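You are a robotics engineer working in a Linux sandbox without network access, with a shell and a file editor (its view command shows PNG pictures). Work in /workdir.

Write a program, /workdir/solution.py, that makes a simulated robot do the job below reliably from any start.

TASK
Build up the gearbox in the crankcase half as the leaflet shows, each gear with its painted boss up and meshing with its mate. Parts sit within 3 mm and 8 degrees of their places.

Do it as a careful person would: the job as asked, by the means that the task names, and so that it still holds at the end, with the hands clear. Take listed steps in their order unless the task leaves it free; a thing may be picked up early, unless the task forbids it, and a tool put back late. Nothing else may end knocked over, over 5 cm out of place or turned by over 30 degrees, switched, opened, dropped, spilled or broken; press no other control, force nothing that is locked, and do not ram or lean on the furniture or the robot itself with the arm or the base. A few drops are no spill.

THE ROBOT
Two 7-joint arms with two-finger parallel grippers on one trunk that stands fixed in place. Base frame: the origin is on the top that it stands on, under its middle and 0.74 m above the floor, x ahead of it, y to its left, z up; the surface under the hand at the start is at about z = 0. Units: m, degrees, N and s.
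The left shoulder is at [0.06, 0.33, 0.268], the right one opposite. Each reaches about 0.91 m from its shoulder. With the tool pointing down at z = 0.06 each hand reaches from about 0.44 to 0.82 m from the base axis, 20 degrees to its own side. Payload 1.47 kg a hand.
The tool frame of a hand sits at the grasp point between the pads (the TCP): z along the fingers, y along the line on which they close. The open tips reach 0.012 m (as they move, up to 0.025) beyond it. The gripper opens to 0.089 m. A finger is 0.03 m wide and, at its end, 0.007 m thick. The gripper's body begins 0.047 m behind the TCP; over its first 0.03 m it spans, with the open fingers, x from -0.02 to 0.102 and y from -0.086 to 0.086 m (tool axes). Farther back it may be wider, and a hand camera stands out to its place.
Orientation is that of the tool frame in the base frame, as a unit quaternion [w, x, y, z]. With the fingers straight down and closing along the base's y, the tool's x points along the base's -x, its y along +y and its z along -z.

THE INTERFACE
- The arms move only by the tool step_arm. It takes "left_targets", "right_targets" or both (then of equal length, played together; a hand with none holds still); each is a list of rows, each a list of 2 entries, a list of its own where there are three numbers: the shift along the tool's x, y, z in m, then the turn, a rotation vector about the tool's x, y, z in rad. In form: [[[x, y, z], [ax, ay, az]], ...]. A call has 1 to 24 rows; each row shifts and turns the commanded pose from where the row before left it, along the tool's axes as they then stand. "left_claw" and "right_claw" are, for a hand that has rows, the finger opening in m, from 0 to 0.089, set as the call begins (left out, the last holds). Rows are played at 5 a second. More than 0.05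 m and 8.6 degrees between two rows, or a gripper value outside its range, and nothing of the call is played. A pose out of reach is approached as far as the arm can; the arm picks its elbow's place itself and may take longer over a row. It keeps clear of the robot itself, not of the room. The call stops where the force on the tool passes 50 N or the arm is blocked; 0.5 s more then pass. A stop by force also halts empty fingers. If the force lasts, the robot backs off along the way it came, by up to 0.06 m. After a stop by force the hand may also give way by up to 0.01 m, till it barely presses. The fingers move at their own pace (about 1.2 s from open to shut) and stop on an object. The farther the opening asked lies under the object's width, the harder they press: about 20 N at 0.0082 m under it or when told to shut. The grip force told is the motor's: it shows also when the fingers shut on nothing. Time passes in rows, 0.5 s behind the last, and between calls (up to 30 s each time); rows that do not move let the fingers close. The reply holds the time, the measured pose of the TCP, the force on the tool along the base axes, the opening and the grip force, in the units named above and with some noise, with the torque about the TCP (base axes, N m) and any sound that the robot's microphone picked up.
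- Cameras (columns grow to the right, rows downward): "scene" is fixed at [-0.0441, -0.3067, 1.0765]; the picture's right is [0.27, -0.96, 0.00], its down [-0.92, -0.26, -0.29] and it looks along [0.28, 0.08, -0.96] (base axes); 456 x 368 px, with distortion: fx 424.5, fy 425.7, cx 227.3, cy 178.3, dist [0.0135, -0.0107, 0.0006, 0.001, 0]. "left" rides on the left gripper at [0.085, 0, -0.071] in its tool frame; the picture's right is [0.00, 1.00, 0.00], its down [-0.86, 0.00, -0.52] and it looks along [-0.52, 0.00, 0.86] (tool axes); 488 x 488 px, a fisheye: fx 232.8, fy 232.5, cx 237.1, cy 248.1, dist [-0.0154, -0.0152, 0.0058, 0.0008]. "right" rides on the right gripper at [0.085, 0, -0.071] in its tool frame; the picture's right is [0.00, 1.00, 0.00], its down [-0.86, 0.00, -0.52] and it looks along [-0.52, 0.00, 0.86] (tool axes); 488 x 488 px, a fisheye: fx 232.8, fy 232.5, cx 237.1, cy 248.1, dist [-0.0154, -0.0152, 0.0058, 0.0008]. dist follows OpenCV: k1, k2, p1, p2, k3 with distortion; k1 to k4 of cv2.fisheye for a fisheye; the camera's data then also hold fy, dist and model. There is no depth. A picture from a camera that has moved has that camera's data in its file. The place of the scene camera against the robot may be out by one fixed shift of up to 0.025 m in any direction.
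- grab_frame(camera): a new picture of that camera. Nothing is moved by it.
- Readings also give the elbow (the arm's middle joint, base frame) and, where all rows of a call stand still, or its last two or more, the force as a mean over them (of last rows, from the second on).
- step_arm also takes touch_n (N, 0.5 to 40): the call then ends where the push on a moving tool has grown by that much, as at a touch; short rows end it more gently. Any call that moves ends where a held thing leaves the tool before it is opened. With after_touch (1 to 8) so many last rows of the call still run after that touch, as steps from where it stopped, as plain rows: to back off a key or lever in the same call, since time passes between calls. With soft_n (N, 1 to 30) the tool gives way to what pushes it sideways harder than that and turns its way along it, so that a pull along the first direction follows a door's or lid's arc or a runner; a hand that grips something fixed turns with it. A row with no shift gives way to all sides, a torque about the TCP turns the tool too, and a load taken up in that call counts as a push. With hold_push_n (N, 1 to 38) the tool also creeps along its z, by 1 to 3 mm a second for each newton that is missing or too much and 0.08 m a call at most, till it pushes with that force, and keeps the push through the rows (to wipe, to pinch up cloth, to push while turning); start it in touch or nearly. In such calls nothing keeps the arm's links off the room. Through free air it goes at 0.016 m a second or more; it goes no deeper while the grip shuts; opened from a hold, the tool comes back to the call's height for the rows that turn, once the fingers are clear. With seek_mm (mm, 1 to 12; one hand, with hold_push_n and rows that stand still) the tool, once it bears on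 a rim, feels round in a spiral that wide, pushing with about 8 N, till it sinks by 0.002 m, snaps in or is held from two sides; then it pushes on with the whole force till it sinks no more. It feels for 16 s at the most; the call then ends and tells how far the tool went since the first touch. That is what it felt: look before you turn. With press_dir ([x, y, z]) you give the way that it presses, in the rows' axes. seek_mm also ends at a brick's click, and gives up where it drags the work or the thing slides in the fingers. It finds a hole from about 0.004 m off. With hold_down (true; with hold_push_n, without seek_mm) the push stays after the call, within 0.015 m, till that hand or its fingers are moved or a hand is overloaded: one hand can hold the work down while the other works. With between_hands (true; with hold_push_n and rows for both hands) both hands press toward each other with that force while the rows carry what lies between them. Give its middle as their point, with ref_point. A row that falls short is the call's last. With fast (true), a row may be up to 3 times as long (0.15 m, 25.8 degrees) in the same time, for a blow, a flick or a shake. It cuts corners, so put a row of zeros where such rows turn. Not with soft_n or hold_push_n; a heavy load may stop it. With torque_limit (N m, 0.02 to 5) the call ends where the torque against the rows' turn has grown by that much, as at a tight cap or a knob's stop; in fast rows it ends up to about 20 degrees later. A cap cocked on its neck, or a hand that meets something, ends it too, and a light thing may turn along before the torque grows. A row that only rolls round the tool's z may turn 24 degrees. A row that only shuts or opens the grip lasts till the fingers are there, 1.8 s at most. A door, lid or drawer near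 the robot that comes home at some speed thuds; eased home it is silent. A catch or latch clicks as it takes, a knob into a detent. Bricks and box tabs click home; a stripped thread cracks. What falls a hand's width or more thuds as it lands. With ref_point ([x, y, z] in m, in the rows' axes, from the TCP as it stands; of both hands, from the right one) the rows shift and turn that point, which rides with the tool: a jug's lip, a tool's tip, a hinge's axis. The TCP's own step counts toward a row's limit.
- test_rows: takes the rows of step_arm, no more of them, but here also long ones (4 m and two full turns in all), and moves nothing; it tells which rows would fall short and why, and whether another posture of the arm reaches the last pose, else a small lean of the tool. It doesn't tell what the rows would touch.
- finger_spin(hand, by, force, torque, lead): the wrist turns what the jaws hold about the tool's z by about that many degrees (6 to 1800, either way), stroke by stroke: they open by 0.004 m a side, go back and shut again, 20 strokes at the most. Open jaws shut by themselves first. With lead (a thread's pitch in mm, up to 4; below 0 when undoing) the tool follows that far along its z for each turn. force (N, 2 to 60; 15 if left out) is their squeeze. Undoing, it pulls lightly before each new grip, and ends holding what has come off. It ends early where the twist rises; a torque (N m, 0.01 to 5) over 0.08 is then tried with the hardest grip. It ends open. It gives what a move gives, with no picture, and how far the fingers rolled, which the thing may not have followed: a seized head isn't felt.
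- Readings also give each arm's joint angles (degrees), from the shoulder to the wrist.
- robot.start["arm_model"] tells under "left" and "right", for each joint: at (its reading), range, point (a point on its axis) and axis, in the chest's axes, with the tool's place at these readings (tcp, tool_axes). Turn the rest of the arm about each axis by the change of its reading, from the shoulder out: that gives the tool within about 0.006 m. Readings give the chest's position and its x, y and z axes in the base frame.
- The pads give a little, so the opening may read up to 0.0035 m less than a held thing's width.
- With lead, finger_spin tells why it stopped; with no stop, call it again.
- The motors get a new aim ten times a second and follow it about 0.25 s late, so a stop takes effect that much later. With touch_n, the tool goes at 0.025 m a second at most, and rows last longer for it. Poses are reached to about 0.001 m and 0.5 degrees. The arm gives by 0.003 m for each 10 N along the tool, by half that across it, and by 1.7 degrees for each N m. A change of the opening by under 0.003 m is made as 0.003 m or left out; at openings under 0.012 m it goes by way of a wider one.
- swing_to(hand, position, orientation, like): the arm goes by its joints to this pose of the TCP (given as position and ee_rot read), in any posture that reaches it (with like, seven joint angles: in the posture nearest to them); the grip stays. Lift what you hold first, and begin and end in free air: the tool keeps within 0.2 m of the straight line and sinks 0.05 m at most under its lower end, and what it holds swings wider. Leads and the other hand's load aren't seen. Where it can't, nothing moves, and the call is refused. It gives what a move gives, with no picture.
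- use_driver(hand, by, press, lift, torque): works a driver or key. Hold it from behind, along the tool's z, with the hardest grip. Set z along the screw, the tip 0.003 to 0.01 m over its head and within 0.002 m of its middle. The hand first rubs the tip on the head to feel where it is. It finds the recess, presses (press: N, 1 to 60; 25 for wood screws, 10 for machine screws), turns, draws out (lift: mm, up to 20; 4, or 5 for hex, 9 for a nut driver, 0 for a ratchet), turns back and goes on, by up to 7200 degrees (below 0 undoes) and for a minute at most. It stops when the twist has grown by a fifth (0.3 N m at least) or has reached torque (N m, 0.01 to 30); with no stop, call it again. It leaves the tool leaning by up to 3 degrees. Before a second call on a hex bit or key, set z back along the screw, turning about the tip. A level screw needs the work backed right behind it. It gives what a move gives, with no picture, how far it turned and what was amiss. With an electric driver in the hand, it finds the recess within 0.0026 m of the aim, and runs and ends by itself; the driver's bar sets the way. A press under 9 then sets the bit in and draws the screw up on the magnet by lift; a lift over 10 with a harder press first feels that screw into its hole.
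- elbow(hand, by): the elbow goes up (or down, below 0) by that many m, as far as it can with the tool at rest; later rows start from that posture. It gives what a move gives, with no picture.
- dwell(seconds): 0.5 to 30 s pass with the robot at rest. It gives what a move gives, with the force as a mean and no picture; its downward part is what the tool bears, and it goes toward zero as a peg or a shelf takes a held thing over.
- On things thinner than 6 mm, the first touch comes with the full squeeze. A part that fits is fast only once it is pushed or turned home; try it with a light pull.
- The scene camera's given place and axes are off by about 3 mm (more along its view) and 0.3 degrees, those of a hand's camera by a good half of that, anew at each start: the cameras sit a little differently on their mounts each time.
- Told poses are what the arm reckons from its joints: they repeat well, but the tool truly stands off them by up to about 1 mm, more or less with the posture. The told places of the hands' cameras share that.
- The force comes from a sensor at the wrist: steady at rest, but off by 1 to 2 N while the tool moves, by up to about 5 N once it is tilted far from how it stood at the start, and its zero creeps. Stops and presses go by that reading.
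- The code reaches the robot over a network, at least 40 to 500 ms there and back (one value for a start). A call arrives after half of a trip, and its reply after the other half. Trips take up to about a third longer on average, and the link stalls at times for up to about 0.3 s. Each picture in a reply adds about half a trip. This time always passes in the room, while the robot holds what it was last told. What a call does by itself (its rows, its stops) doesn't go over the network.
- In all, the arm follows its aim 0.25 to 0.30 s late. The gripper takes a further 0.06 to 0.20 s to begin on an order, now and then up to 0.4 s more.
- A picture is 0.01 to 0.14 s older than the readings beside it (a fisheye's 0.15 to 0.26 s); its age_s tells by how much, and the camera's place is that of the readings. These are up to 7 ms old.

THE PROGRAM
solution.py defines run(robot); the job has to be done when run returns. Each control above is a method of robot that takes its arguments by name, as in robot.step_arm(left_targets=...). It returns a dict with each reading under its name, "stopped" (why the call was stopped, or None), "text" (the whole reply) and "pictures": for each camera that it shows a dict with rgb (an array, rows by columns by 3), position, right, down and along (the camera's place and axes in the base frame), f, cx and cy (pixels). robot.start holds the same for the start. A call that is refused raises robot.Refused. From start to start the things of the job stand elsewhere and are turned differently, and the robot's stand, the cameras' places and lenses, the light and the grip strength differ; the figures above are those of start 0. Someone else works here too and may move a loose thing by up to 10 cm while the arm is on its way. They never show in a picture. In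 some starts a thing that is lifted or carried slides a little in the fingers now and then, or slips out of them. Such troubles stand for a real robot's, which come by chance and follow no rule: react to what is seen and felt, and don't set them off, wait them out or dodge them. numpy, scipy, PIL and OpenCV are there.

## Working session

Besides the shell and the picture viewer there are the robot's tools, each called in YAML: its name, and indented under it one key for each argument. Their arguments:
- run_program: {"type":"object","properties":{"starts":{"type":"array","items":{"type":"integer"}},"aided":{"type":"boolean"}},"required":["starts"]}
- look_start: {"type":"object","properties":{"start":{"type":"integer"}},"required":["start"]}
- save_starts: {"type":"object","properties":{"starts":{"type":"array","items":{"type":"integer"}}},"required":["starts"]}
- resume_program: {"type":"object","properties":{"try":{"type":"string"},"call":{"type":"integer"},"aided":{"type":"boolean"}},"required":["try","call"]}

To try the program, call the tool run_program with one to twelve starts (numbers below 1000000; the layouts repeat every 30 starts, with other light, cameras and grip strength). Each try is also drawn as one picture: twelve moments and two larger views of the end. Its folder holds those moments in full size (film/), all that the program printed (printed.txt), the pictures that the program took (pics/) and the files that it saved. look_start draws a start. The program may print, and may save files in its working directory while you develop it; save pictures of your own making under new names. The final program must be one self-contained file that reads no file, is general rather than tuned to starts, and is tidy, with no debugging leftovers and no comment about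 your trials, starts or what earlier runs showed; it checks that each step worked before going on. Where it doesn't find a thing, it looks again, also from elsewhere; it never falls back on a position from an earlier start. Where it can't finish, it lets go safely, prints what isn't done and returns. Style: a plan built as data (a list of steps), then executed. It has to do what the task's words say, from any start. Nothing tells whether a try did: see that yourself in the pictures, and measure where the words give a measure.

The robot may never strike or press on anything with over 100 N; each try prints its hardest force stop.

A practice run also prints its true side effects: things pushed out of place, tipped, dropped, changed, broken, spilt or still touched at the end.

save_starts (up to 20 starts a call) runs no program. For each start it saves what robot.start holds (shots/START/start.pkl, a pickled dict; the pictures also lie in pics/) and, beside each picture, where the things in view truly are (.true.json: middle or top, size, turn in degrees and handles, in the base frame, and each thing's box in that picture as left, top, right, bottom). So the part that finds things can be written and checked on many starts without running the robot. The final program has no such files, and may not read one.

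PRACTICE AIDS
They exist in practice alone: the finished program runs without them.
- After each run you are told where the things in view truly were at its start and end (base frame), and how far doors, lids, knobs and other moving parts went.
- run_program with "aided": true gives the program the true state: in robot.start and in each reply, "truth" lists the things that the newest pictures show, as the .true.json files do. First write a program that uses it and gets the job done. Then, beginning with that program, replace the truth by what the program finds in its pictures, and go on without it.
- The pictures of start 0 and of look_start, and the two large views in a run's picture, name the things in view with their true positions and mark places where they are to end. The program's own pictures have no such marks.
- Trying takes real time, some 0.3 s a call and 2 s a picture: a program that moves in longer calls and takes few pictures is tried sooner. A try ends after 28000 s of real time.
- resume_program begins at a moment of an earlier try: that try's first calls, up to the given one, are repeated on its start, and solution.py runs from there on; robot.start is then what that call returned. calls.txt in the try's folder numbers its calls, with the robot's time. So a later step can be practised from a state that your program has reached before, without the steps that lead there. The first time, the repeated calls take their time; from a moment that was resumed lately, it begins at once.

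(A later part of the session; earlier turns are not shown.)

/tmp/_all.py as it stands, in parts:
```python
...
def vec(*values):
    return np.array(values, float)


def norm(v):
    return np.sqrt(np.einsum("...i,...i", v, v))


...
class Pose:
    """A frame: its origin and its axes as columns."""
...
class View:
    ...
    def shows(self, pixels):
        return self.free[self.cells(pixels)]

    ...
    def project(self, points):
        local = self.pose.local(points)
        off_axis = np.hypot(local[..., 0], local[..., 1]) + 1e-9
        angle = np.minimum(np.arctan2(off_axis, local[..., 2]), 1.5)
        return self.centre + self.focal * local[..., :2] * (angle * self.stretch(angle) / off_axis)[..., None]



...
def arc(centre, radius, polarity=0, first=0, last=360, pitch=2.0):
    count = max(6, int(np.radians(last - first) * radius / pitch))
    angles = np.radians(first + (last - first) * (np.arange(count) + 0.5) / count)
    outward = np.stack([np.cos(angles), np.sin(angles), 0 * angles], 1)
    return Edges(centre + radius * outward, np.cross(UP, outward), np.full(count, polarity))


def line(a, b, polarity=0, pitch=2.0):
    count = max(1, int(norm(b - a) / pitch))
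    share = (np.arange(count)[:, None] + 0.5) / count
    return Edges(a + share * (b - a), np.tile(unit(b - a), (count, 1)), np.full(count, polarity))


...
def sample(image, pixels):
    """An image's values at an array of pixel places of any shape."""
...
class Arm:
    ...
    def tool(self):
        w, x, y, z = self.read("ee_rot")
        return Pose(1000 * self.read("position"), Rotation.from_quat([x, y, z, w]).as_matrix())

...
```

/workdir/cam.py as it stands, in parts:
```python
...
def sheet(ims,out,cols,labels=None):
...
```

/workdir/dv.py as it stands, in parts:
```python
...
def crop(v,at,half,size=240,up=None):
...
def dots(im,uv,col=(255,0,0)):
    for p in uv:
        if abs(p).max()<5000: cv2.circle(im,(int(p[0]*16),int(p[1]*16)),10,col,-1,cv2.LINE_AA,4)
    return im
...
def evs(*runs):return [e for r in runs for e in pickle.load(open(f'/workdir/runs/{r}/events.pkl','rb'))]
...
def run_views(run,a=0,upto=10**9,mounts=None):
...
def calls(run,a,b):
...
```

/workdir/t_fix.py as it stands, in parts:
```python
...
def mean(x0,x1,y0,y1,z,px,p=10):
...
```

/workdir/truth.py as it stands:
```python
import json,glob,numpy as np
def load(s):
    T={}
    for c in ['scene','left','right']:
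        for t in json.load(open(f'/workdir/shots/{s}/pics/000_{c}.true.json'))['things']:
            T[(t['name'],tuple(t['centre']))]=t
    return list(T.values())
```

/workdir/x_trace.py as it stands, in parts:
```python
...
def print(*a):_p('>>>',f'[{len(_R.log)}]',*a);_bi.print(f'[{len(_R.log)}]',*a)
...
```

run_program:
  starts: [4,7,9,21,22,29]
  aided: true

```text
start 4: the program ran to its end; ended at 780 s after 363 calls; force stops 0; side effects: none; picture: runs/022_start4/film.png
truly, at the start (base frame, m): shaft bearing middle [0.166, 0.019, 0.018], turned -53.0 degrees; shaft bearing middle [0.247, 0.333, 0.018], turned 20.0 degrees; main shaft middle [0.461, 0.28, 0.052], turned 126.0 degrees; lay shaft middle [0.411, 0.185, 0.065], turned -90.0 degrees; white marked lay gear middle [0.398, -0.28, 0.02], turned -90.0 degrees; red marked main gear middle [0.373, 0.147, 0.02], turned 167.0 degrees; red marked lay gear middle [0.441, -0.406, 0.02], turned -98.0 degrees; yellow marked main gear middle [0.333, 0.21, 0.02], turned -89.0 degrees; yellow marked lay gear middle [0.308, -0.28, 0.02], turned -90.0 degrees; blue marked main gear middle [0.333, 0.285, 0.02], turned -90.0 degrees; blue marked lay gear middle [0.308, -0.375, 0.02], turned -90.0 degrees; thrust washer middle [0.248, 0.14, 0.021], turned -90.0 degrees; thrust washer middle [0.248, 0.201, 0.021], turned -91.0 degrees; shift drum middle [0.321, 0.177, 0.029], turned 82.0 degrees; kick start spindle middle [0.411, 0.288, 0.062], turned -90.0 degrees; oil strainer middle [0.193, -0.28, 0.029], turned -90.0 degrees
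truly, at the end (base frame, m): shaft bearing middle [0.319, -0.053, 0.056], turned -74.0 degrees; main shaft middle [0.319, -0.053, 0.09], turned 32.0 degrees; lay shaft middle [0.319, -0.095, 0.09], turned -127.0 degrees; white marked lay gear middle [0.319, -0.096, 0.071], turned 15.0 degrees; red marked main gear middle [0.319, -0.053, 0.087], turned 85.0 degrees; red marked lay gear middle [0.32, -0.096, 0.087], turned 15.0 degrees; yellow marked main gear middle [0.274, -0.011, 0.044], turned -74.0 degrees; yellow marked lay gear middle [0.308, -0.28, 0.02], turned -90.0 degrees; blue marked main gear middle [0.333, 0.285, 0.02], turned -90.0 degrees; blue marked lay gear middle [0.308, -0.375, 0.02], turned -90.0 degrees; thrust washer middle [0.248, 0.14, 0.021], turned -90.0 degrees; thrust washer middle [0.248, 0.201, 0.021], turned -91.0 degrees; shift drum middle [0.189, -0.132, 0.029], turned 82.0 degrees; kick start spindle middle [0.411, 0.288, 0.062], turned -90.0 degrees; oil strainer middle [0.193, -0.28, 0.029], turned -90.0 degrees; hollow dowel middle [0.125, -0.238, 0.01], turned -29.0 degrees
[237] yellow main gear: it slipped out of the fingers
[285] yellow main gear: it is nowhere to be seen
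[328] yellow main gear: something is not where it was
[347] yellow main gear: no grip on it is in reach
[363] dev stop
[363] sim 780 cpu 110

start 7: the program ran to its end; ended at 360 s after 149 calls; force stops 0; side effects: none; picture: runs/022_start7/film.png
truly, at the start (base frame, m): shaft bearing middle [0.203, 0.383, 0.018], turned 157.0 degrees; shaft bearing middle [0.186, 0.141, 0.018], turned -110.0 degrees; main shaft middle [0.365, 0.317, 0.064], turned 81.0 degrees; lay shaft middle [0.411, 0.285, 0.065], turned -90.0 degrees; white marked lay gear middle [0.416, -0.176, 0.02], turned 11.0 degrees; red marked main gear middle [0.367, 0.222, 0.02], turned 26.0 degrees; red marked lay gear middle [0.3, -0.312, 0.02], turned -10.0 degrees; yellow marked main gear middle [0.302, 0.291, 0.02], turned -114.0 degrees; yellow marked lay gear middle [0.308, -0.18, 0.02], turned -90.0 degrees; blue marked main gear middle [0.333, 0.385, 0.02], turned -90.0 degrees; blue marked lay gear middle [0.287, -0.243, 0.02], turned -92.0 degrees; thrust washer middle [0.248, 0.24, 0.021], turned -90.0 degrees; thrust washer middle [0.248, 0.3, 0.021], turned -90.0 degrees; shift drum middle [0.264, 0.369, 0.058], turned 119.0 degrees; kick start spindle middle [0.311, 0.22, 0.026], turned -89.0 degrees; oil strainer middle [0.193, -0.18, 0.029], turned -90.0 degrees
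truly, at the end (base frame, m): shaft bearing middle [0.203, 0.383, 0.018], turned 157.0 degrees; shaft bearing middle [0.186, 0.141, 0.018], turned -110.0 degrees; main shaft middle [0.365, 0.317, 0.064], turned 81.0 degrees; lay shaft middle [0.411, 0.285, 0.065], turned -90.0 degrees; white marked lay gear middle [0.416, -0.176, 0.02], turned 11.0 degrees; red marked main gear middle [0.367, 0.222, 0.02], turned 26.0 degrees; red marked lay gear middle [0.3, -0.312, 0.02], turned -10.0 degrees; yellow marked main gear middle [0.302, 0.291, 0.02], turned -114.0 degrees; yellow marked lay gear middle [0.308, -0.18, 0.02], turned -90.0 degrees; blue marked main gear middle [0.333, 0.385, 0.02], turned -90.0 degrees; blue marked lay gear middle [0.287, -0.243, 0.02], turned -92.0 degrees; thrust washer middle [0.248, 0.24, 0.021], turned -90.0 degrees; thrust washer middle [0.248, 0.3, 0.021], turned -90.0 degrees; shift drum middle [0.264, 0.369, 0.058], turned 119.0 degrees; kick start spindle middle [0.311, 0.22, 0.026], turned -89.0 degrees; oil strainer middle [0.193, -0.18, 0.029], turned -90.0 degrees
[46] main shaft's bearing: the right arm fell short
[55] main shaft's bearing: the right arm fell short
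[64] main shaft's bearing: the right arm fell short
[73] main shaft's bearing: the right arm fell short
[82] main shaft's bearing: the right arm fell short
[91] main shaft's bearing: the right arm fell short
[100] main shaft's bearing: the right arm fell short
[109] main shaft's bearing: the right arm fell short
[118] main shaft's bearing: the right arm fell short
[127] main shaft's bearing: the right arm fell short
[136] main shaft's bearing: the right arm fell short
[145] main shaft's bearing: the right arm fell short
[149] Not done: main shaft's bearing, lay shaft's bearing, main shaft, lay shaft, white lay gear, red main gear, red lay gear, yellow main gear, yellow lay gear, blue main gear, blue lay gear, main shaft's thrust washer, lay shaft's thrust washer, shift drum, kick start spindle, far dowel, near dowel, oil strainer
[149] sim 360 cpu 77

start 9: the program ran to its end; ended at 1121 s after 607 calls; force stops 0; side effects: none; picture: runs/022_start9/film.png
truly, at the start (base frame, m): shaft bearing middle [0.148, -0.072, 0.006], turned -60.0 degrees; shaft bearing middle [0.24, 0.121, 0.018], turned 149.0 degrees; main shaft middle [0.461, 0.135, 0.065], turned -90.0 degrees; lay shaft middle [0.461, 0.185, 0.065], turned -90.0 degrees; white marked lay gear middle [0.442, -0.294, 0.02], turned 103.0 degrees; red marked main gear middle [0.383, 0.135, 0.02], turned -90.0 degrees; red marked lay gear middle [0.448, -0.375, 0.02], turned -90.0 degrees; yellow marked main gear middle [0.383, 0.21, 0.02], turned -90.0 degrees; yellow marked lay gear middle [0.355, -0.309, 0.02], turned 175.0 degrees; blue marked main gear middle [0.356, 0.285, 0.02], turned 152.0 degrees; blue marked lay gear middle [0.337, -0.427, 0.02], turned 53.0 degrees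; thrust washer middle [0.298, 0.14, 0.021], turned -90.0 degrees; thrust washer middle [0.298, 0.2, 0.021], turned -90.0 degrees; shift drum middle [0.511, 0.214, 0.046], turned -143.0 degrees; kick start spindle middle [0.382, 0.283, 0.032], turned 54.0 degrees; oil strainer middle [0.243, -0.28, 0.029], turned -90.0 degrees
truly, at the end (base frame, m): shaft bearing middle [0.369, -0.053, 0.056], turned 168.0 degrees; main shaft middle [0.369, -0.053, 0.09], turned -106.0 degrees; lay shaft middle [0.369, -0.095, 0.09], turned -119.0 degrees; white marked lay gear middle [0.369, -0.096, 0.071], turned -173.0 degrees; red marked main gear middle [0.369, -0.053, 0.087], turned -154.0 degrees; red marked lay gear middle [0.369, -0.095, 0.087], turned 26.0 degrees; yellow marked main gear middle [0.369, -0.053, 0.103], turned -144.0 degrees; yellow marked lay gear middle [0.37, -0.096, 0.103], turned -82.0 degrees; blue marked main gear middle [0.37, -0.053, 0.119], turned 143.0 degrees; blue marked lay gear middle [0.369, -0.096, 0.119], turned 149.0 degrees; thrust washer middle [0.37, -0.053, 0.128], turned -81.0 degrees; thrust washer middle [0.369, -0.096, 0.128], turned -111.0 degrees; shift drum middle [0.429, -0.071, 0.084], turned -143.0 degrees; kick start spindle middle [0.357, -0.153, 0.082], turned -6.0 degrees; oil strainer middle [0.243, -0.28, 0.029], turned -90.0 degrees; hollow dowel middle [0.156, -0.233, 0.01], turned -81.0 degrees
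[295] blue lay gear: it slipped out of the fingers
[314] blue lay gear: it slipped out of the fingers
[460] near dowel: the left arm fell short
[473] near dowel: the left arm fell short
[486] near dowel: the left arm fell short
[499] near dowel: the left arm fell short
[512] near dowel: the left arm fell short
[525] near dowel: the left arm fell short
[538] near dowel: the left arm fell short
[551] near dowel: the left arm fell short
[564] near dowel: the left arm fell short
[577] near dowel: the left arm fell short
[590] near dowel: the left arm fell short
[603] near dowel: the left arm fell short
[607] Not done: near dowel, oil strainer
[607] sim 1121 cpu 133

start 21: the program ran to its end; ended at 895 s after 470 calls; force stops 0; side effects: none; picture: runs/022_start21/film.png
truly, at the start (base frame, m): shaft bearing middle [0.259, 0.273, 0.018], turned 72.0 degrees; shaft bearing middle [0.102, 0.207, 0.006], turned 178.0 degrees; main shaft middle [0.528, 0.124, 0.05], turned 143.0 degrees; lay shaft middle [0.461, 0.185, 0.065], turned -90.0 degrees; white marked lay gear middle [0.474, -0.294, 0.02], turned -87.0 degrees; red marked main gear middle [0.512, 0.227, 0.014], turned 0.0 degrees; red marked lay gear middle [0.448, -0.375, 0.02], turned -90.0 degrees; yellow marked main gear middle [0.413, 0.154, 0.02], turned 163.0 degrees; yellow marked lay gear middle [0.358, -0.28, 0.02], turned -90.0 degrees; blue marked main gear middle [0.383, 0.285, 0.02], turned -90.0 degrees; blue marked lay gear middle [0.333, -0.427, 0.02], turned 167.0 degrees; thrust washer middle [0.298, 0.14, 0.021], turned -90.0 degrees; thrust washer middle [0.298, 0.2, 0.021], turned -90.0 degrees; shift drum middle [0.321, 0.273, 0.058], turned -33.0 degrees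; kick start spindle middle [0.461, 0.288, 0.062], turned -90.0 degrees; oil strainer middle [0.243, -0.28, 0.029], turned -90.0 degrees
truly, at the end (base frame, m): main shaft middle [0.369, -0.053, 0.09], turned -21.0 degrees; lay shaft middle [0.369, -0.095, 0.09], turned -120.0 degrees; white marked lay gear middle [0.37, -0.095, 0.071], turned 13.0 degrees; red marked lay gear middle [0.37, -0.095, 0.087], turned 0.0 degrees; yellow marked main gear middle [0.37, -0.053, 0.103], turned 124.0 degrees; yellow marked lay gear middle [0.369, -0.095, 0.103], turned -20.0 degrees; blue marked main gear middle [0.369, -0.053, 0.119], turned 169.0 degrees; blue marked lay gear middle [0.369, -0.095, 0.119], turned -93.0 degrees; thrust washer middle [0.37, -0.053, 0.128], turned -81.0 degrees; thrust washer middle [0.369, -0.095, 0.128], turned -100.0 degrees; shift drum middle [0.429, -0.071, 0.084], turned -33.0 degrees; kick start spindle middle [0.357, -0.153, 0.082], turned -158.0 degrees; oil strainer middle [0.313, -0.061, 0.053], turned -91.0 degrees; hollow dowel middle [0.295, -0.162, 0.06], turned -148.0 degrees; hollow dowel middle [0.444, 0.035, 0.06], turned 178.0 degrees; blue work shirt middle [0.354, 0.478, 0.048], its own corners (two of the hem, then the upper outer ends) [[0.347, 0.572, 0.008], [0.373, 0.467, 0.006], [0.224, 0.559, 0.016], [0.415, 0.547, 0.005]], the middle of its top edge [0.32, 0.367, 0.008], 12% lying open
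[165] red main gear: it lies otherwise than it seemed
[280] blue lay gear: it is not where it was
[470] The gearbox is built up.
[470] sim 895 cpu 89

start 22: the program ran to its end; ended at 959 s after 445 calls; force stops 0; side effects: none; picture: runs/022_start22/film.png
truly, at the start (base frame, m): shaft bearing middle [0.189, 0.282, 0.018], turned 32.0 degrees; shaft bearing middle [0.247, 0.424, 0.018], turned -122.0 degrees; main shaft middle [0.42, 0.378, 0.064], turned -53.0 degrees; lay shaft middle [0.462, 0.335, 0.065], turned -90.0 degrees; white marked lay gear middle [0.455, -0.108, 0.02], turned 151.0 degrees; red marked main gear middle [0.344, 0.352, 0.02], turned 99.0 degrees; red marked lay gear middle [0.438, -0.238, 0.02], turned 54.0 degrees; yellow marked main gear middle [0.315, 0.412, 0.02], turned 111.0 degrees; yellow marked lay gear middle [0.303, -0.089, 0.02], turned 18.0 degrees; blue marked main gear middle [0.383, 0.435, 0.02], turned -90.0 degrees; blue marked lay gear middle [0.354, -0.182, 0.02], turned 170.0 degrees; thrust washer middle [0.298, 0.29, 0.021], turned -90.0 degrees; thrust washer middle [0.298, 0.35, 0.021], turned -90.0 degrees; shift drum middle [0.331, 0.276, 0.058], turned -75.0 degrees; kick start spindle middle [0.515, 0.355, 0.044], turned -123.0 degrees; oil strainer middle [0.243, -0.13, 0.029], turned -90.0 degrees
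truly, at the end (base frame, m): shaft bearing middle [0.369, 0.097, 0.056], turned 118.0 degrees; main shaft middle [0.37, 0.097, 0.09], turned -102.0 degrees; lay shaft middle [0.369, 0.055, 0.09], turned -140.0 degrees; white marked lay gear middle [0.369, 0.055, 0.071], turned 131.0 degrees; red marked lay gear middle [0.369, 0.054, 0.087], turned 125.0 degrees; yellow marked lay gear middle [0.369, 0.055, 0.103], turned 58.0 degrees; blue marked main gear middle [0.37, 0.097, 0.119], turned -147.0 degrees; blue marked lay gear middle [0.369, 0.055, 0.119], turned -130.0 degrees; thrust washer middle [0.369, 0.055, 0.128], turned -99.0 degrees; thrust washer middle [0.37, 0.097, 0.128], turned 100.0 degrees; shift drum middle [0.429, 0.079, 0.084], turned -75.0 degrees; kick start spindle middle [0.357, -0.003, 0.082], turned 166.0 degrees; oil strainer middle [0.313, 0.089, 0.053], turned -90.0 degrees; hollow dowel middle [0.444, 0.184, 0.06], turned -34.0 degrees; hollow dowel middle [0.295, -0.011, 0.06], turned 6.0 degrees; blue work shirt middle [0.383, 0.645, 0.048], its own corners (two of the hem, then the upper outer ends) [[0.369, 0.738, 0.008], [0.402, 0.635, 0.006], [0.248, 0.717, 0.016], [0.439, 0.717, 0.005]], the middle of its top edge [0.356, 0.531, 0.008], 12% lying open
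[445] The gearbox is built up.
[445] sim 959 cpu 80

start 29: the program ran to its end; ended at 1060 s after 577 calls; force stops 0; side effects: none; picture: runs/022_start29/film.png
truly, at the start (base frame, m): shaft bearing middle [0.135, 0.032, 0.006], turned -55.0 degrees; shaft bearing middle [0.21, 0.162, 0.018], turned 55.0 degrees; main shaft middle [0.385, 0.119, 0.064], turned -173.0 degrees; lay shaft middle [0.462, 0.185, 0.065], turned -90.0 degrees; white marked lay gear middle [0.448, -0.28, 0.02], turned -90.0 degrees; red marked main gear middle [0.515, 0.226, 0.014], turned -10.0 degrees; red marked lay gear middle [0.488, -0.415, 0.02], turned -53.0 degrees; yellow marked main gear middle [0.404, 0.206, 0.02], turned -20.0 degrees; yellow marked lay gear middle [0.358, -0.28, 0.02], turned -90.0 degrees; blue marked main gear middle [0.33, 0.304, 0.02], turned 143.0 degrees; blue marked lay gear middle [0.402, -0.369, 0.02], turned -149.0 degrees; thrust washer middle [0.298, 0.14, 0.021], turned -90.0 degrees; thrust washer middle [0.298, 0.2, 0.021], turned -90.0 degrees; shift drum middle [0.312, 0.16, 0.058], turned 1.0 degrees; kick start spindle middle [0.387, 0.303, 0.026], turned 93.0 degrees; oil strainer middle [0.243, -0.28, 0.029], turned -90.0 degrees
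truly, at the end (base frame, m): shaft bearing middle [0.369, -0.053, 0.056], turned 74.0 degrees; main shaft middle [0.369, -0.053, 0.09], turned 166.0 degrees; lay shaft middle [0.369, -0.095, 0.09], turned -121.0 degrees; white marked lay gear middle [0.369, -0.095, 0.071], turned -10.0 degrees; red marked main gear middle [0.369, -0.053, 0.087], turned -65.0 degrees; red marked lay gear middle [0.37, -0.095, 0.087], turned 38.0 degrees; yellow marked main gear middle [0.369, -0.053, 0.103], turned -53.0 degrees; yellow marked lay gear middle [0.369, -0.095, 0.103], turned -20.0 degrees; blue marked main gear middle [0.369, -0.053, 0.119], turned 157.0 degrees; blue marked lay gear middle [0.37, -0.095, 0.119], turned -28.0 degrees; thrust washer middle [0.369, -0.095, 0.128], turned -80.0 degrees; thrust washer middle [0.37, -0.053, 0.128], turned -101.0 degrees; shift drum middle [0.429, -0.071, 0.084], turned -39.0 degrees; kick start spindle middle [0.357, -0.153, 0.082], turned 129.0 degrees; oil strainer middle [0.243, -0.28, 0.029], turned -90.0 degrees; hollow dowel middle [0.192, -0.261, 0.022], turned 43.0 degrees
[430] near dowel: the left arm fell short
[443] near dowel: the left arm fell short
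[456] near dowel: the left arm fell short
[469] near dowel: the left arm fell short
[482] near dowel: the left arm fell short
[495] near dowel: the left arm fell short
[508] near dowel: the left arm fell short
[521] near dowel: the left arm fell short
[534] near dowel: the left arm fell short
[547] near dowel: the left arm fell short
[560] near dowel: the left arm fell short
[573] near dowel: the left arm fell short
[577] Not done: near dowel, oil strainer
[577] sim 1060 cpu 119
```

```bash
cd /workdir && export OMP_NUM_THREADS=1 OPENBLAS_NUM_THREADS=1; head -8 runs/022_start7/trace.txt | cut -c1-220; grep -B3 -m1 'fell short' runs/022_start9/trace.txt | cut -c1-220;  grep -B3 -m1 'fell short' runs/022_start29/trace.txt | cut -c1-220; cat > _a.py <<'EOF'
from dv import *
calls('022_start7',38,46)
calls('022_start9',449,460)
calls('022_start29',420,430)
EOF
python _a.py | cut -c1-260 | sed 's/F \[[^]]*\] M \[[^]]*\]//'
```

```text
  [9] tour left 0.93 [318.92  46.47   0.  ]
  [30] tour right 0.92 [318.31  46.28   0.  ]
  [38] locate kick start spindle 0.60
==   [39] carry t77 bearing seat right cost 1.6 grip 3.5,0,15,0 at [186. 141.  17.] tilt 0 twist -45>35
>>> [46] main shaft's bearing: the right arm fell short
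==   [48] carry t132 bearing seat right cost 1.6 grip 3.5,0,15,0 at [186. 141.  17.] tilt 0 twist -45>35
>>> [55] main shaft's bearing: the right arm fell short
==   [57] carry t151 bearing seat right cost 1.6 grip 3.5,0,15,0 at [186. 141.  17.] tilt 0 twist -45>35
    test: left hand would fall short: row 10, 11 (row 10: the arm would meet the other arm; short by 0.296 m and 0.0 degrees; another posture of the arm reaches the last pose)
    test: left hand would fall short: row 9, 10 (row 9: the arm would meet the other arm; short by 0.278 m and 0.0 degrees; another posture of the arm reaches the last pose)
==   [453] carry t878 dowel seat left cost 6.7 grip 9.5,30,1,0 at [ 157. -233.   10.] tilt 0 twist 78>-82
>>> [460] near dowel: the left arm fell short
    test: left hand would fall short: row 10, 11 (row 10: the arm would meet the other arm; short by 0.216 m and 0.0 degrees; another posture of the arm reaches the last pose)
    test: left hand would fall short: row 9, 10 (row 9: the arm would meet the other arm; short by 0.231 m and 0.0 degrees; another posture of the arm reaches the last pose)
==   [423] carry t806 dowel seat left cost 6.8 grip 9.5,30,1,0 at [ 192. -261.   22.] tilt 0 twist 86>-82
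>>> [430] near dowel: the left arm fell short
38 grab_frame 
39 test_rows every row is in reach
40 r 24 t112 [231.1  98.1 220.1] lean 0 side 87  gap 88.8 J [ 62  -1   6 119   0  62 -19]  
41 r 7 t114 [185.4 138.4 219.4] lean 0 side 109  gap 88.8 J [ 65   4  10 114  -1  62 -34]   right hand out of reach, approached as far as the arm can: row 4 (row 4: the arm would meet the other arm; short by 0.022 m and 
42 r 6 t115 [185.6 138.3 219.6] lean 0 side 109  gap 88.8 J [ 65   4  10 114  -1  62 -34]   right hand out of reach, approached as far as the arm can: row 3 (row 3: the arm would meet the other arm; short by 0.022 m and 
43 r 5 t117 [186.2 138.3 380. ] lean 0 side 109  gap 88.8 J [ 64   2  12  89   0  89 -34]  
44 swing_to 
45 r 24 t125 [223.3 121.5 380. ] lean 0 side 104  gap 88.8 J [ 21   2  51  90  -2  88 -32]  
46 r 9 t127 [186.7 140.8 223.7] lean 0 side 110  gap 88.8 J [ 20   7  58 113  -7  64 -30]   right hand out of reach, approached as far as the arm can: row 6 (row 6: the arm would meet the other arm; short by 0.014 m and 0.0
449 test_rows left hand would fall short: row 10, 11 (row 10: the arm would meet the other arm; short by 0.291 m and 0.0 degrees; another posture of the arm reaches the last pose)
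450 test_rows left hand would fall short: row 10, 11 (row 10: the arm would meet the other arm; short by 0.291 m and 0.0 degrees; another posture of the arm reaches the last pose)
451 test_rows left hand would fall short: row 10, 11 (row 10: the arm would meet the other arm; short by 0.296 m and 0.0 degrees; another posture of the arm reaches the last pose)
452 test_rows left hand would fall short: row 9, 10 (row 9: the arm would meet the other arm; short by 0.278 m and 0.0 degrees; another posture of the arm reaches the last pose)
453 test_rows every row is in reach
454 l 24 t884 [373.7 -65.4 331.2] lean 0 side -44  gap 43.2 J [30  6 23 94 -2 82  9]  
455 l 13 t886 [ 160.4 -227.3  306.6] lean 0 side -70  gap 43.2 J [ 52  21  35  81 -12  82  17]   left hand out of reach, approached as far as the arm can: row 8 (row 8: the arm would meet the other arm; short by 0.013 m 
456 l 8 t888 [ 162.7 -225.6  302.4] lean 0 side -70  gap 43.2 J [ 52  21  35  82 -12  81  18]   left hand out of reach, approached as far as the arm can: row 3 (row 3: the arm would meet the other arm; short by 0.027 m and 
457 l 2 t889 [ 163.3 -226.1  378.8] lean 0 side -70  gap 43.2 J [ 56  24  35  64 -14  96  18]  
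458 swing_to 
459 l 24 t898 [376.4 -65.  380. ] lean 0 side -44  gap 43.2 J [11  9 46 84 -7 90 12]  
460 l 14 t901 [ 164.1 -227.4  301.6] lean 0 side -70  gap 43.2 J [ 37  27  57  81 -23  84  24]   left hand out of reach, approached as far as the arm can: row 10 (row 10: the arm would meet the other arm; short by 0.04 m and 0
420 test_rows left hand would fall short: row 10, 11 (row 10: the arm would meet the other arm; short by 0.214 m and 0.0 degrees; another posture of the arm reaches the last pose)
421 test_rows left hand would fall short: row 10, 11 (row 10: the arm would meet the other arm; short by 0.216 m and 0.0 degrees; another posture of the arm reaches the last pose)
422 test_rows left hand would fall short: row 9, 10 (row 9: the arm would meet the other arm; short by 0.231 m and 0.0 degrees; another posture of the arm reaches the last pose)
423 test_rows every row is in reach
424 l 24 t812 [420.1 -56.5 331.4] lean 0 side -34  gap 33.1 J [33 10 16 88 -3 82 15]  
425 l 14 t815 [ 192.3 -261.4  250. ] lean 0 side -60  gap 33.1 J [ 58  29  27  77 -13  77  25]   left hand out of reach, approached as far as the arm can: row 11 (row 11: the arm would meet the other arm; short by 0.037 m a
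426 l 6 t816 [ 192.6 -261.   250.6] lean 0 side -60  gap 33.1 J [ 58  29  27  77 -13  77  25]   left hand out of reach, approached as far as the arm can: row 3 (row 3: the arm would meet the other arm; short by 0.038 m a
427 l 4 t818 [ 192.1 -261.6  380.2] lean 0 side -60  gap 33.1 J [ 66  38  26  41 -16 104  24]  
428 swing_to 
429 l 24 t827 [422.  -56.5 379.9] lean 0 side -34  gap 33.1 J [ 10  16  47  77 -12  92  21]  
430 l 16 t830 [ 193.5 -261.9  249.8] lean 0 side -59  gap 33.1 J [ 43  36  50  76 -27  80  33]   left hand out of reach, approached as far as the arm can: row 12 (row 12: the arm would meet the other arm; short by 0.006 m a
```

```bash
cd /workdir && export OMP_NUM_THREADS=1 OPENBLAS_NUM_THREADS=1; grep -h -A2 -E '^    ! ' runs/022_start{4,9,21,22,29}/trace.txt | grep -v '^--' | cut -c1-170 | head -24; echo; grep -h -E 'ASIDE|grip [0-9.]+,[1-9]' -A9 runs/022_start{4,21,22,29}/trace.txt | grep -v -E 'mouth|^--|test:|fell short' | cut -c1-150 | awk '/^==/{p=($0~/ASIDE|grip [0-9.]+,[1-9]/); if(seen[$6 $7 $8 $9 $10 $11 $12]++)p=0} p' | head -70
```

```text
    ! 236 stopped in row 13 (left hand): the held thing left the tool; the commanded pose is now the measured one
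>>> [237] yellow main gear: it slipped out of the fingers
  [247] locate MISSING yellow main gear
    ! 294 stopped in row 6 (right hand): the held thing left the tool; the commanded pose is now the measured one
>>> [295] blue lay gear: it slipped out of the fingers
  [303] locate blue lay gear 0.80 [ 336. -428.   20.] t0 true d[ 0.2 -0.4  0.1] t0
    ! 313 stopped in row 6 (right hand): the held thing left the tool; the commanded pose is now the measured one
>>> [314] blue lay gear: it slipped out of the fingers
  [322] locate blue lay gear 0.81 [ 343. -408.   20.] t0 true d[-0.1 -0.3  0.1] t0
    ! 410 stopped in row 6 (right hand): it sank and bears again, or is held from two sides; the commanded pose is now t
  [410] seek left -0.3 F [-0.7  0.2  1.4] xy [ 0.4 -0.5]
  [411] push left -0.4 F [-1.5 -1.1  6.5] xy [ 0.5 -0.3]
    ! 54 stopped in row 6 (right hand): it sank and bears again, or is held from two sides; the commanded pose is now t
  [54] seek left 2.3 F [-0.1  0.8  0.5] xy [ 0.3 -0.4]
  [58] tamp [ 0.33 -0.13  0.11]

==   [161] carry t327 shift drum ASIDE [ 143. -124.   29.] left cost 6.4 grip 34,90,-6,180 at [322. 177.  29.] tilt 90 twist 36>66
  [165] inspect [ 0.  -0.1  0. ] tilt 90.0 score 0.74 0.74 was 0.71 true d[0.8 0.1 0.1] t90
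  [168] closed gap 33.5 force 24.6 off [ 0.6  0.1 -0. ]
  [171] held [-0.7 -0.2  0.7] tilt 0.7 sc 0.68 true d[-0.7  0.4 -0.4] t90
==   [71] carry t155 bearing seat left cost 4.4 grip 3,15,5,0 at [103. 206.   5.] tilt 0 twist 1>-32
  [76] inspect [-1.1  0.5  0. ] tilt 0.0 score 0.85 0.88 was 0.69 true d[-0.2 -0.5 -0.5] t0
  [79] closed gap 34.9 force 23.6 off [-0.2 -0.  -0.6]
  [83] held [0.3 0.3 0.1] tilt 0.5 sc 0.64 true d[ 0.4 -0.4 -0.5] t0
  [86] down left 2.3 F [ 0.4 -0.2 -0.3] xy [-0.4  0.1]
  [91] tamp [ 0.15 -0.29  0.11]
  [92] tamp [ 0.75 -0.49  0.01]
  [95] seat rise 0 sc 0.74 at0 0.74 share 0.57 true d[ 0.1 -0.5 -0.5] t0
==   [96] carry t198 main shaft seat left cost 4.0 grip 48,45,14.7,0 at [529. 123.  51.] tilt 49 twist -135>61
  [100] inspect [-0.1  1.  -1.4] tilt 51.0 score 0.55 0.60 was 0.46 true d[ 1.1  0.4 -0.6] t50
  [103] closed gap 14.8 force 22.9 off [-0.3  0.9  0.6]
  [107] held [ 0.2  0.2 -0.1] tilt 0.4 sc 0.54 true d[-0.2 -0.5  1.3] t2
  [110] down left 1.1 F [-0.3  0.8 -0.2] xy [-0.3  0.2]
  [111] push left 1.1 F [-1.9  2.3  5.7] xy [-0.3 -0.1]
  [115] seat rise 0 sc 0.55 at0 0.55 share 0.90 true d[ 0.3 -0.5 -0.4] t0
==   [68] carry t174 bearing seat left cost 4.2 grip 3,15,5,0 at [189. 281.  17.] tilt 2 twist -2>-43
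  [72] inspect [-0.2 -0.   0.1] tilt 1.7 score 0.81 0.86 was 0.71 true d[-0.2 -0.9 -1.1] t0
  [75] closed gap 34.8 force 24.1 off [ 0.4 -0.1 -0.6]
  [78] held [-0.1  0.3 -0. ] tilt 0.2 sc 0.64 true d[-0.3 -0.4 -0.5] t2
  [81] down left 4.7 F [-0.3  0.5 -0.6] xy [-0.5 -0.9]
  [86] tamp [ 0.37 -0.21  0.21]
  [87] tamp [ 1.27 -0.01 -0.09]
  [90] seat rise 0 sc 0.72 at0 0.72 share 0.56 true d[ 0.2 -0.3 -0.5] t0
==   [300] carry t638 shift drum ASIDE [ 358. -115.   12.] left cost 0.1 grip 48,0,15,0 at [331. 275.  58.] tilt 0 twist 1>-4
  [304] inspect [ 0.3 -0.1 -0. ] tilt 0.0 score 0.76 0.74 was 0.75 true d[ 0.  -0.6  0.1] t0
  [307] closed gap 34.0 force 24.2 off [-0.2 -0.3  0.2]
  [310] held [-0.5  0.3  0.8] tilt 0.5 sc 0.65 true d[-1.1 -0.3 -0.5] t0
==   [394] carry t842 dowel seat right cost 8.6 grip 12.5,90,-4.1,180 at [ 509. -237.    5.] tilt 90 twist -23>-74
  [398] inspect [-0.5  1.   0. ] tilt 90.0 score 0.78 0.83 was 0.64 
  [401] closed gap 9.6 force 27.8 off [-0.1  0.8  1.2]
  [405] held [0.1 0.  0.1] tilt 0.1 sc 0.59 
  [408] down left 7.2 F [-0.9 -1.1  0.8] xy [0.5 0.5]
    ! 410 stopped in row 6 (right hand): it sank and bears again, or is held from two sides; the commanded pose is now t
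  [410] seek left -0.3 F [-0.7  0.2  1.4] xy [ 0.4 -0.5]
  [411] push left -0.4 F [-1.5 -1.1  6.5] xy [ 0.5 -0.3]
  [417] seat rise 1 sc 0.50 at0 0.50 share 0.72 
==   [238] carry t482 kick start spindle ASIDE [419. 216.  26.] left cost 6.8 grip 19,90,-5,0 at [386. 304.  26.] tilt 90 twist 20>21
  [242] inspect [ 0.3 -0.3  0. ] tilt 90.0 score 0.64 0.67 was 0.53 true d[-0.6  0.4  0. ] t89
  [245] closed gap 27.6 force 24.0 off [-0.2 -0.4  0.7]
  [248] held [ 0.4  0.1 -0.7] tilt 0.1 sc 0.68 true d[-0.2 -0.4  0.6] t89
==   [315] carry t612 shift drum ASIDE [239.  80.  12.] right cost 0.0 grip 48,0,15,0 at [312. 160.  58.] tilt 0 twist -3>4
  [320] inspect [ 0.   0.1 -0. ] tilt 0.0 score 0.78 0.77 was 0.72 true d[ 0.2 -0.2  0.1] t0
  [323] closed gap 33.6 force 26.8 off [-0.   0.2  0.3]
  [326] held [ 0.2 -0.  -0.5] tilt 0.6 sc 0.74 true d[ 0.1 -0.1  0.5] t1
==   [373] carry t715 kick start spindle seat right cost 4.4 grip 54,60,4,0 at [375. 215.  26.] tilt 90 twist -73>-43
  [378] inspect [-0.2  0.  -0. ] tilt 90.0 score 0.65 0.69 was 0.64 true d[-0.5 -0.2 -0. ] t90
  [381] closed gap 13.7 force 25.3 off [-0.   0.3  0.7]
  [385] held [ 0.4  0.2 -0. ] tilt 1.9 sc 0.60 true d[ 0.6 -0.2  0.9] t0
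  [388] down left 15.6 F [ 1.6  1.2 -1.5] xy [ 1.1 -1.3]
  [390] on left 0.9 F [1.5 1.9 0.1] xy [ 0.6 -0.9]
  [391] push left 0.8 F [1.3 2.4 5.6] xy [ 0.7 -0.8]
  [395] seat rise -1 sc 0.60 at0 0.60 share 0.95 true d[-0.2 -0.3  0.2] t0
==   [423] carry t806 dowel seat left cost 6.8 grip 9.5,30,1,0 at [ 192. -261.   22.] tilt 0 twist 86>-82
```

```bash
cd /workdir && export OMP_NUM_THREADS=1 OPENBLAS_NUM_THREADS=1; cat > _a.py <<'EOF'
from dv import *
ims=[];Z=np.arange(20,50,1.);acc={}
for run in '021_start17','022_start9','022_start22':
    E=evs(run);c=Pose(*E[0]['case']);V=[v for v in run_views(run,0,E[0]['k']) if norm((v.tool.at-c.at)[:2])<60];print(len(V))
    for z in Z:
        T=[];M=[]
        for v in V:
            X,Y=np.meshgrid(np.arange(110,-95,-.5),np.arange(140,-145,-.5),indexing='ij');uv=v.project(c(np.stack([X,Y,0*X+z],-1)))
            g=np.log(sample(v.smooth.mean(2),uv)+5);g=g-cv2.GaussianBlur(g,(0,0),8);T.append(g*v.shows(uv));M.append(v.shows(uv))
        acc[z]=acc.get(z,0)+np.sum(T,0)/np.maximum(np.sum(M,0),1)/3
for z in 30,33,36,39:
    im=np.clip(128+700*acc[z],0,255).astype(np.uint8);im=np.dstack([im]*3).copy()
    for x in range(-80,101,20):cv2.putText(im,str(x),(0,int((110-x)*2)+4),0,.35,(255,0,0));cv2.line(im,(24,(110-x)*2),(30,(110-x)*2),(255,0,0))
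    for y in range(-120,121,20):cv2.putText(im,str(y),(int((140-y)*2)-10,405),0,.35,(255,0,0));cv2.line(im,((140-y)*2,388),((140-y)*2,394),(255,0,0))
    cv2.putText(im,str(z),(530,20),0,.6,(255,255,0));ims.append(im)
sheet(ims,'a',2);pickle.dump(acc,open('/tmp/acc.pkl','wb'))
EOF
python _a.py
```

```text
6
6
6
```

View /workdir/v/a.png

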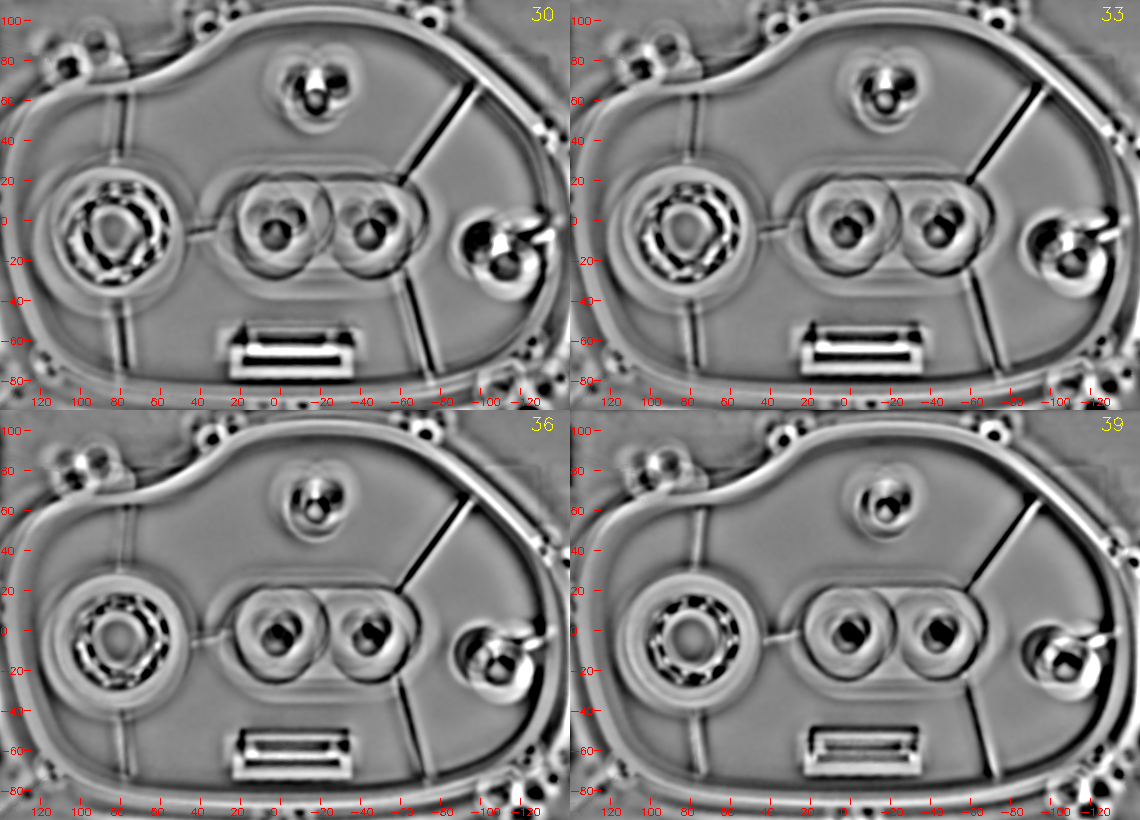

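```bash
cd /workdir && export OMP_NUM_THREADS=1 OPENBLAS_NUM_THREADS=1; cat > _a.py <<'EOF'
from dv import *
for run,a,n in ('021_start2',282,'blue marked lay'),('022_start4',237,'yellow marked main'):
    v=run_views(run,a,a+12)[0];print([t for t in v.truth if n in t['name']])
run='021_start17';E=evs(run);c=Pose(*E[0]['case']);V=[v for v in run_views(run,0,E[0]['k']) if norm((v.tool.at-c.at)[:2])<60]
ims=[]
for v in V:
    im,to=crop(v,c(vec(20,-80,40)),75,400)
    for z,col in (36,(255,0,0)),(44,(0,255,0)):
        for a,b in ((19,-58),(66,-91)),((-24,-59),(-72,-71)):dots(im,to(c(line(vec(*a,z),vec(*b,z),pitch=8).points)),col)
    dots(im,to(c(arc(vec(-12,-100.2,36),14,pitch=6).points)),(255,0,0))
    ims.append(im)
sheet(ims,'a',3)
EOF
python _a.py
```

```text
[{'name': 'blue marked lay gear', 'centre': [0.421, -0.018, 0.049], 'size': [0.042, 0.041, 0.016], 'yaw': 92.0, 'tilt': 14, 'foot_top_z': [0.034, 0.064]}]
[{'name': 'yellow marked main gear', 'centre': [0.274, -0.011, 0.044], 'size': [0.038, 0.038, 0.016], 'yaw': -74.0, 'tilt': 180, 'foot_top_z': [0.036, 0.052]}]
```

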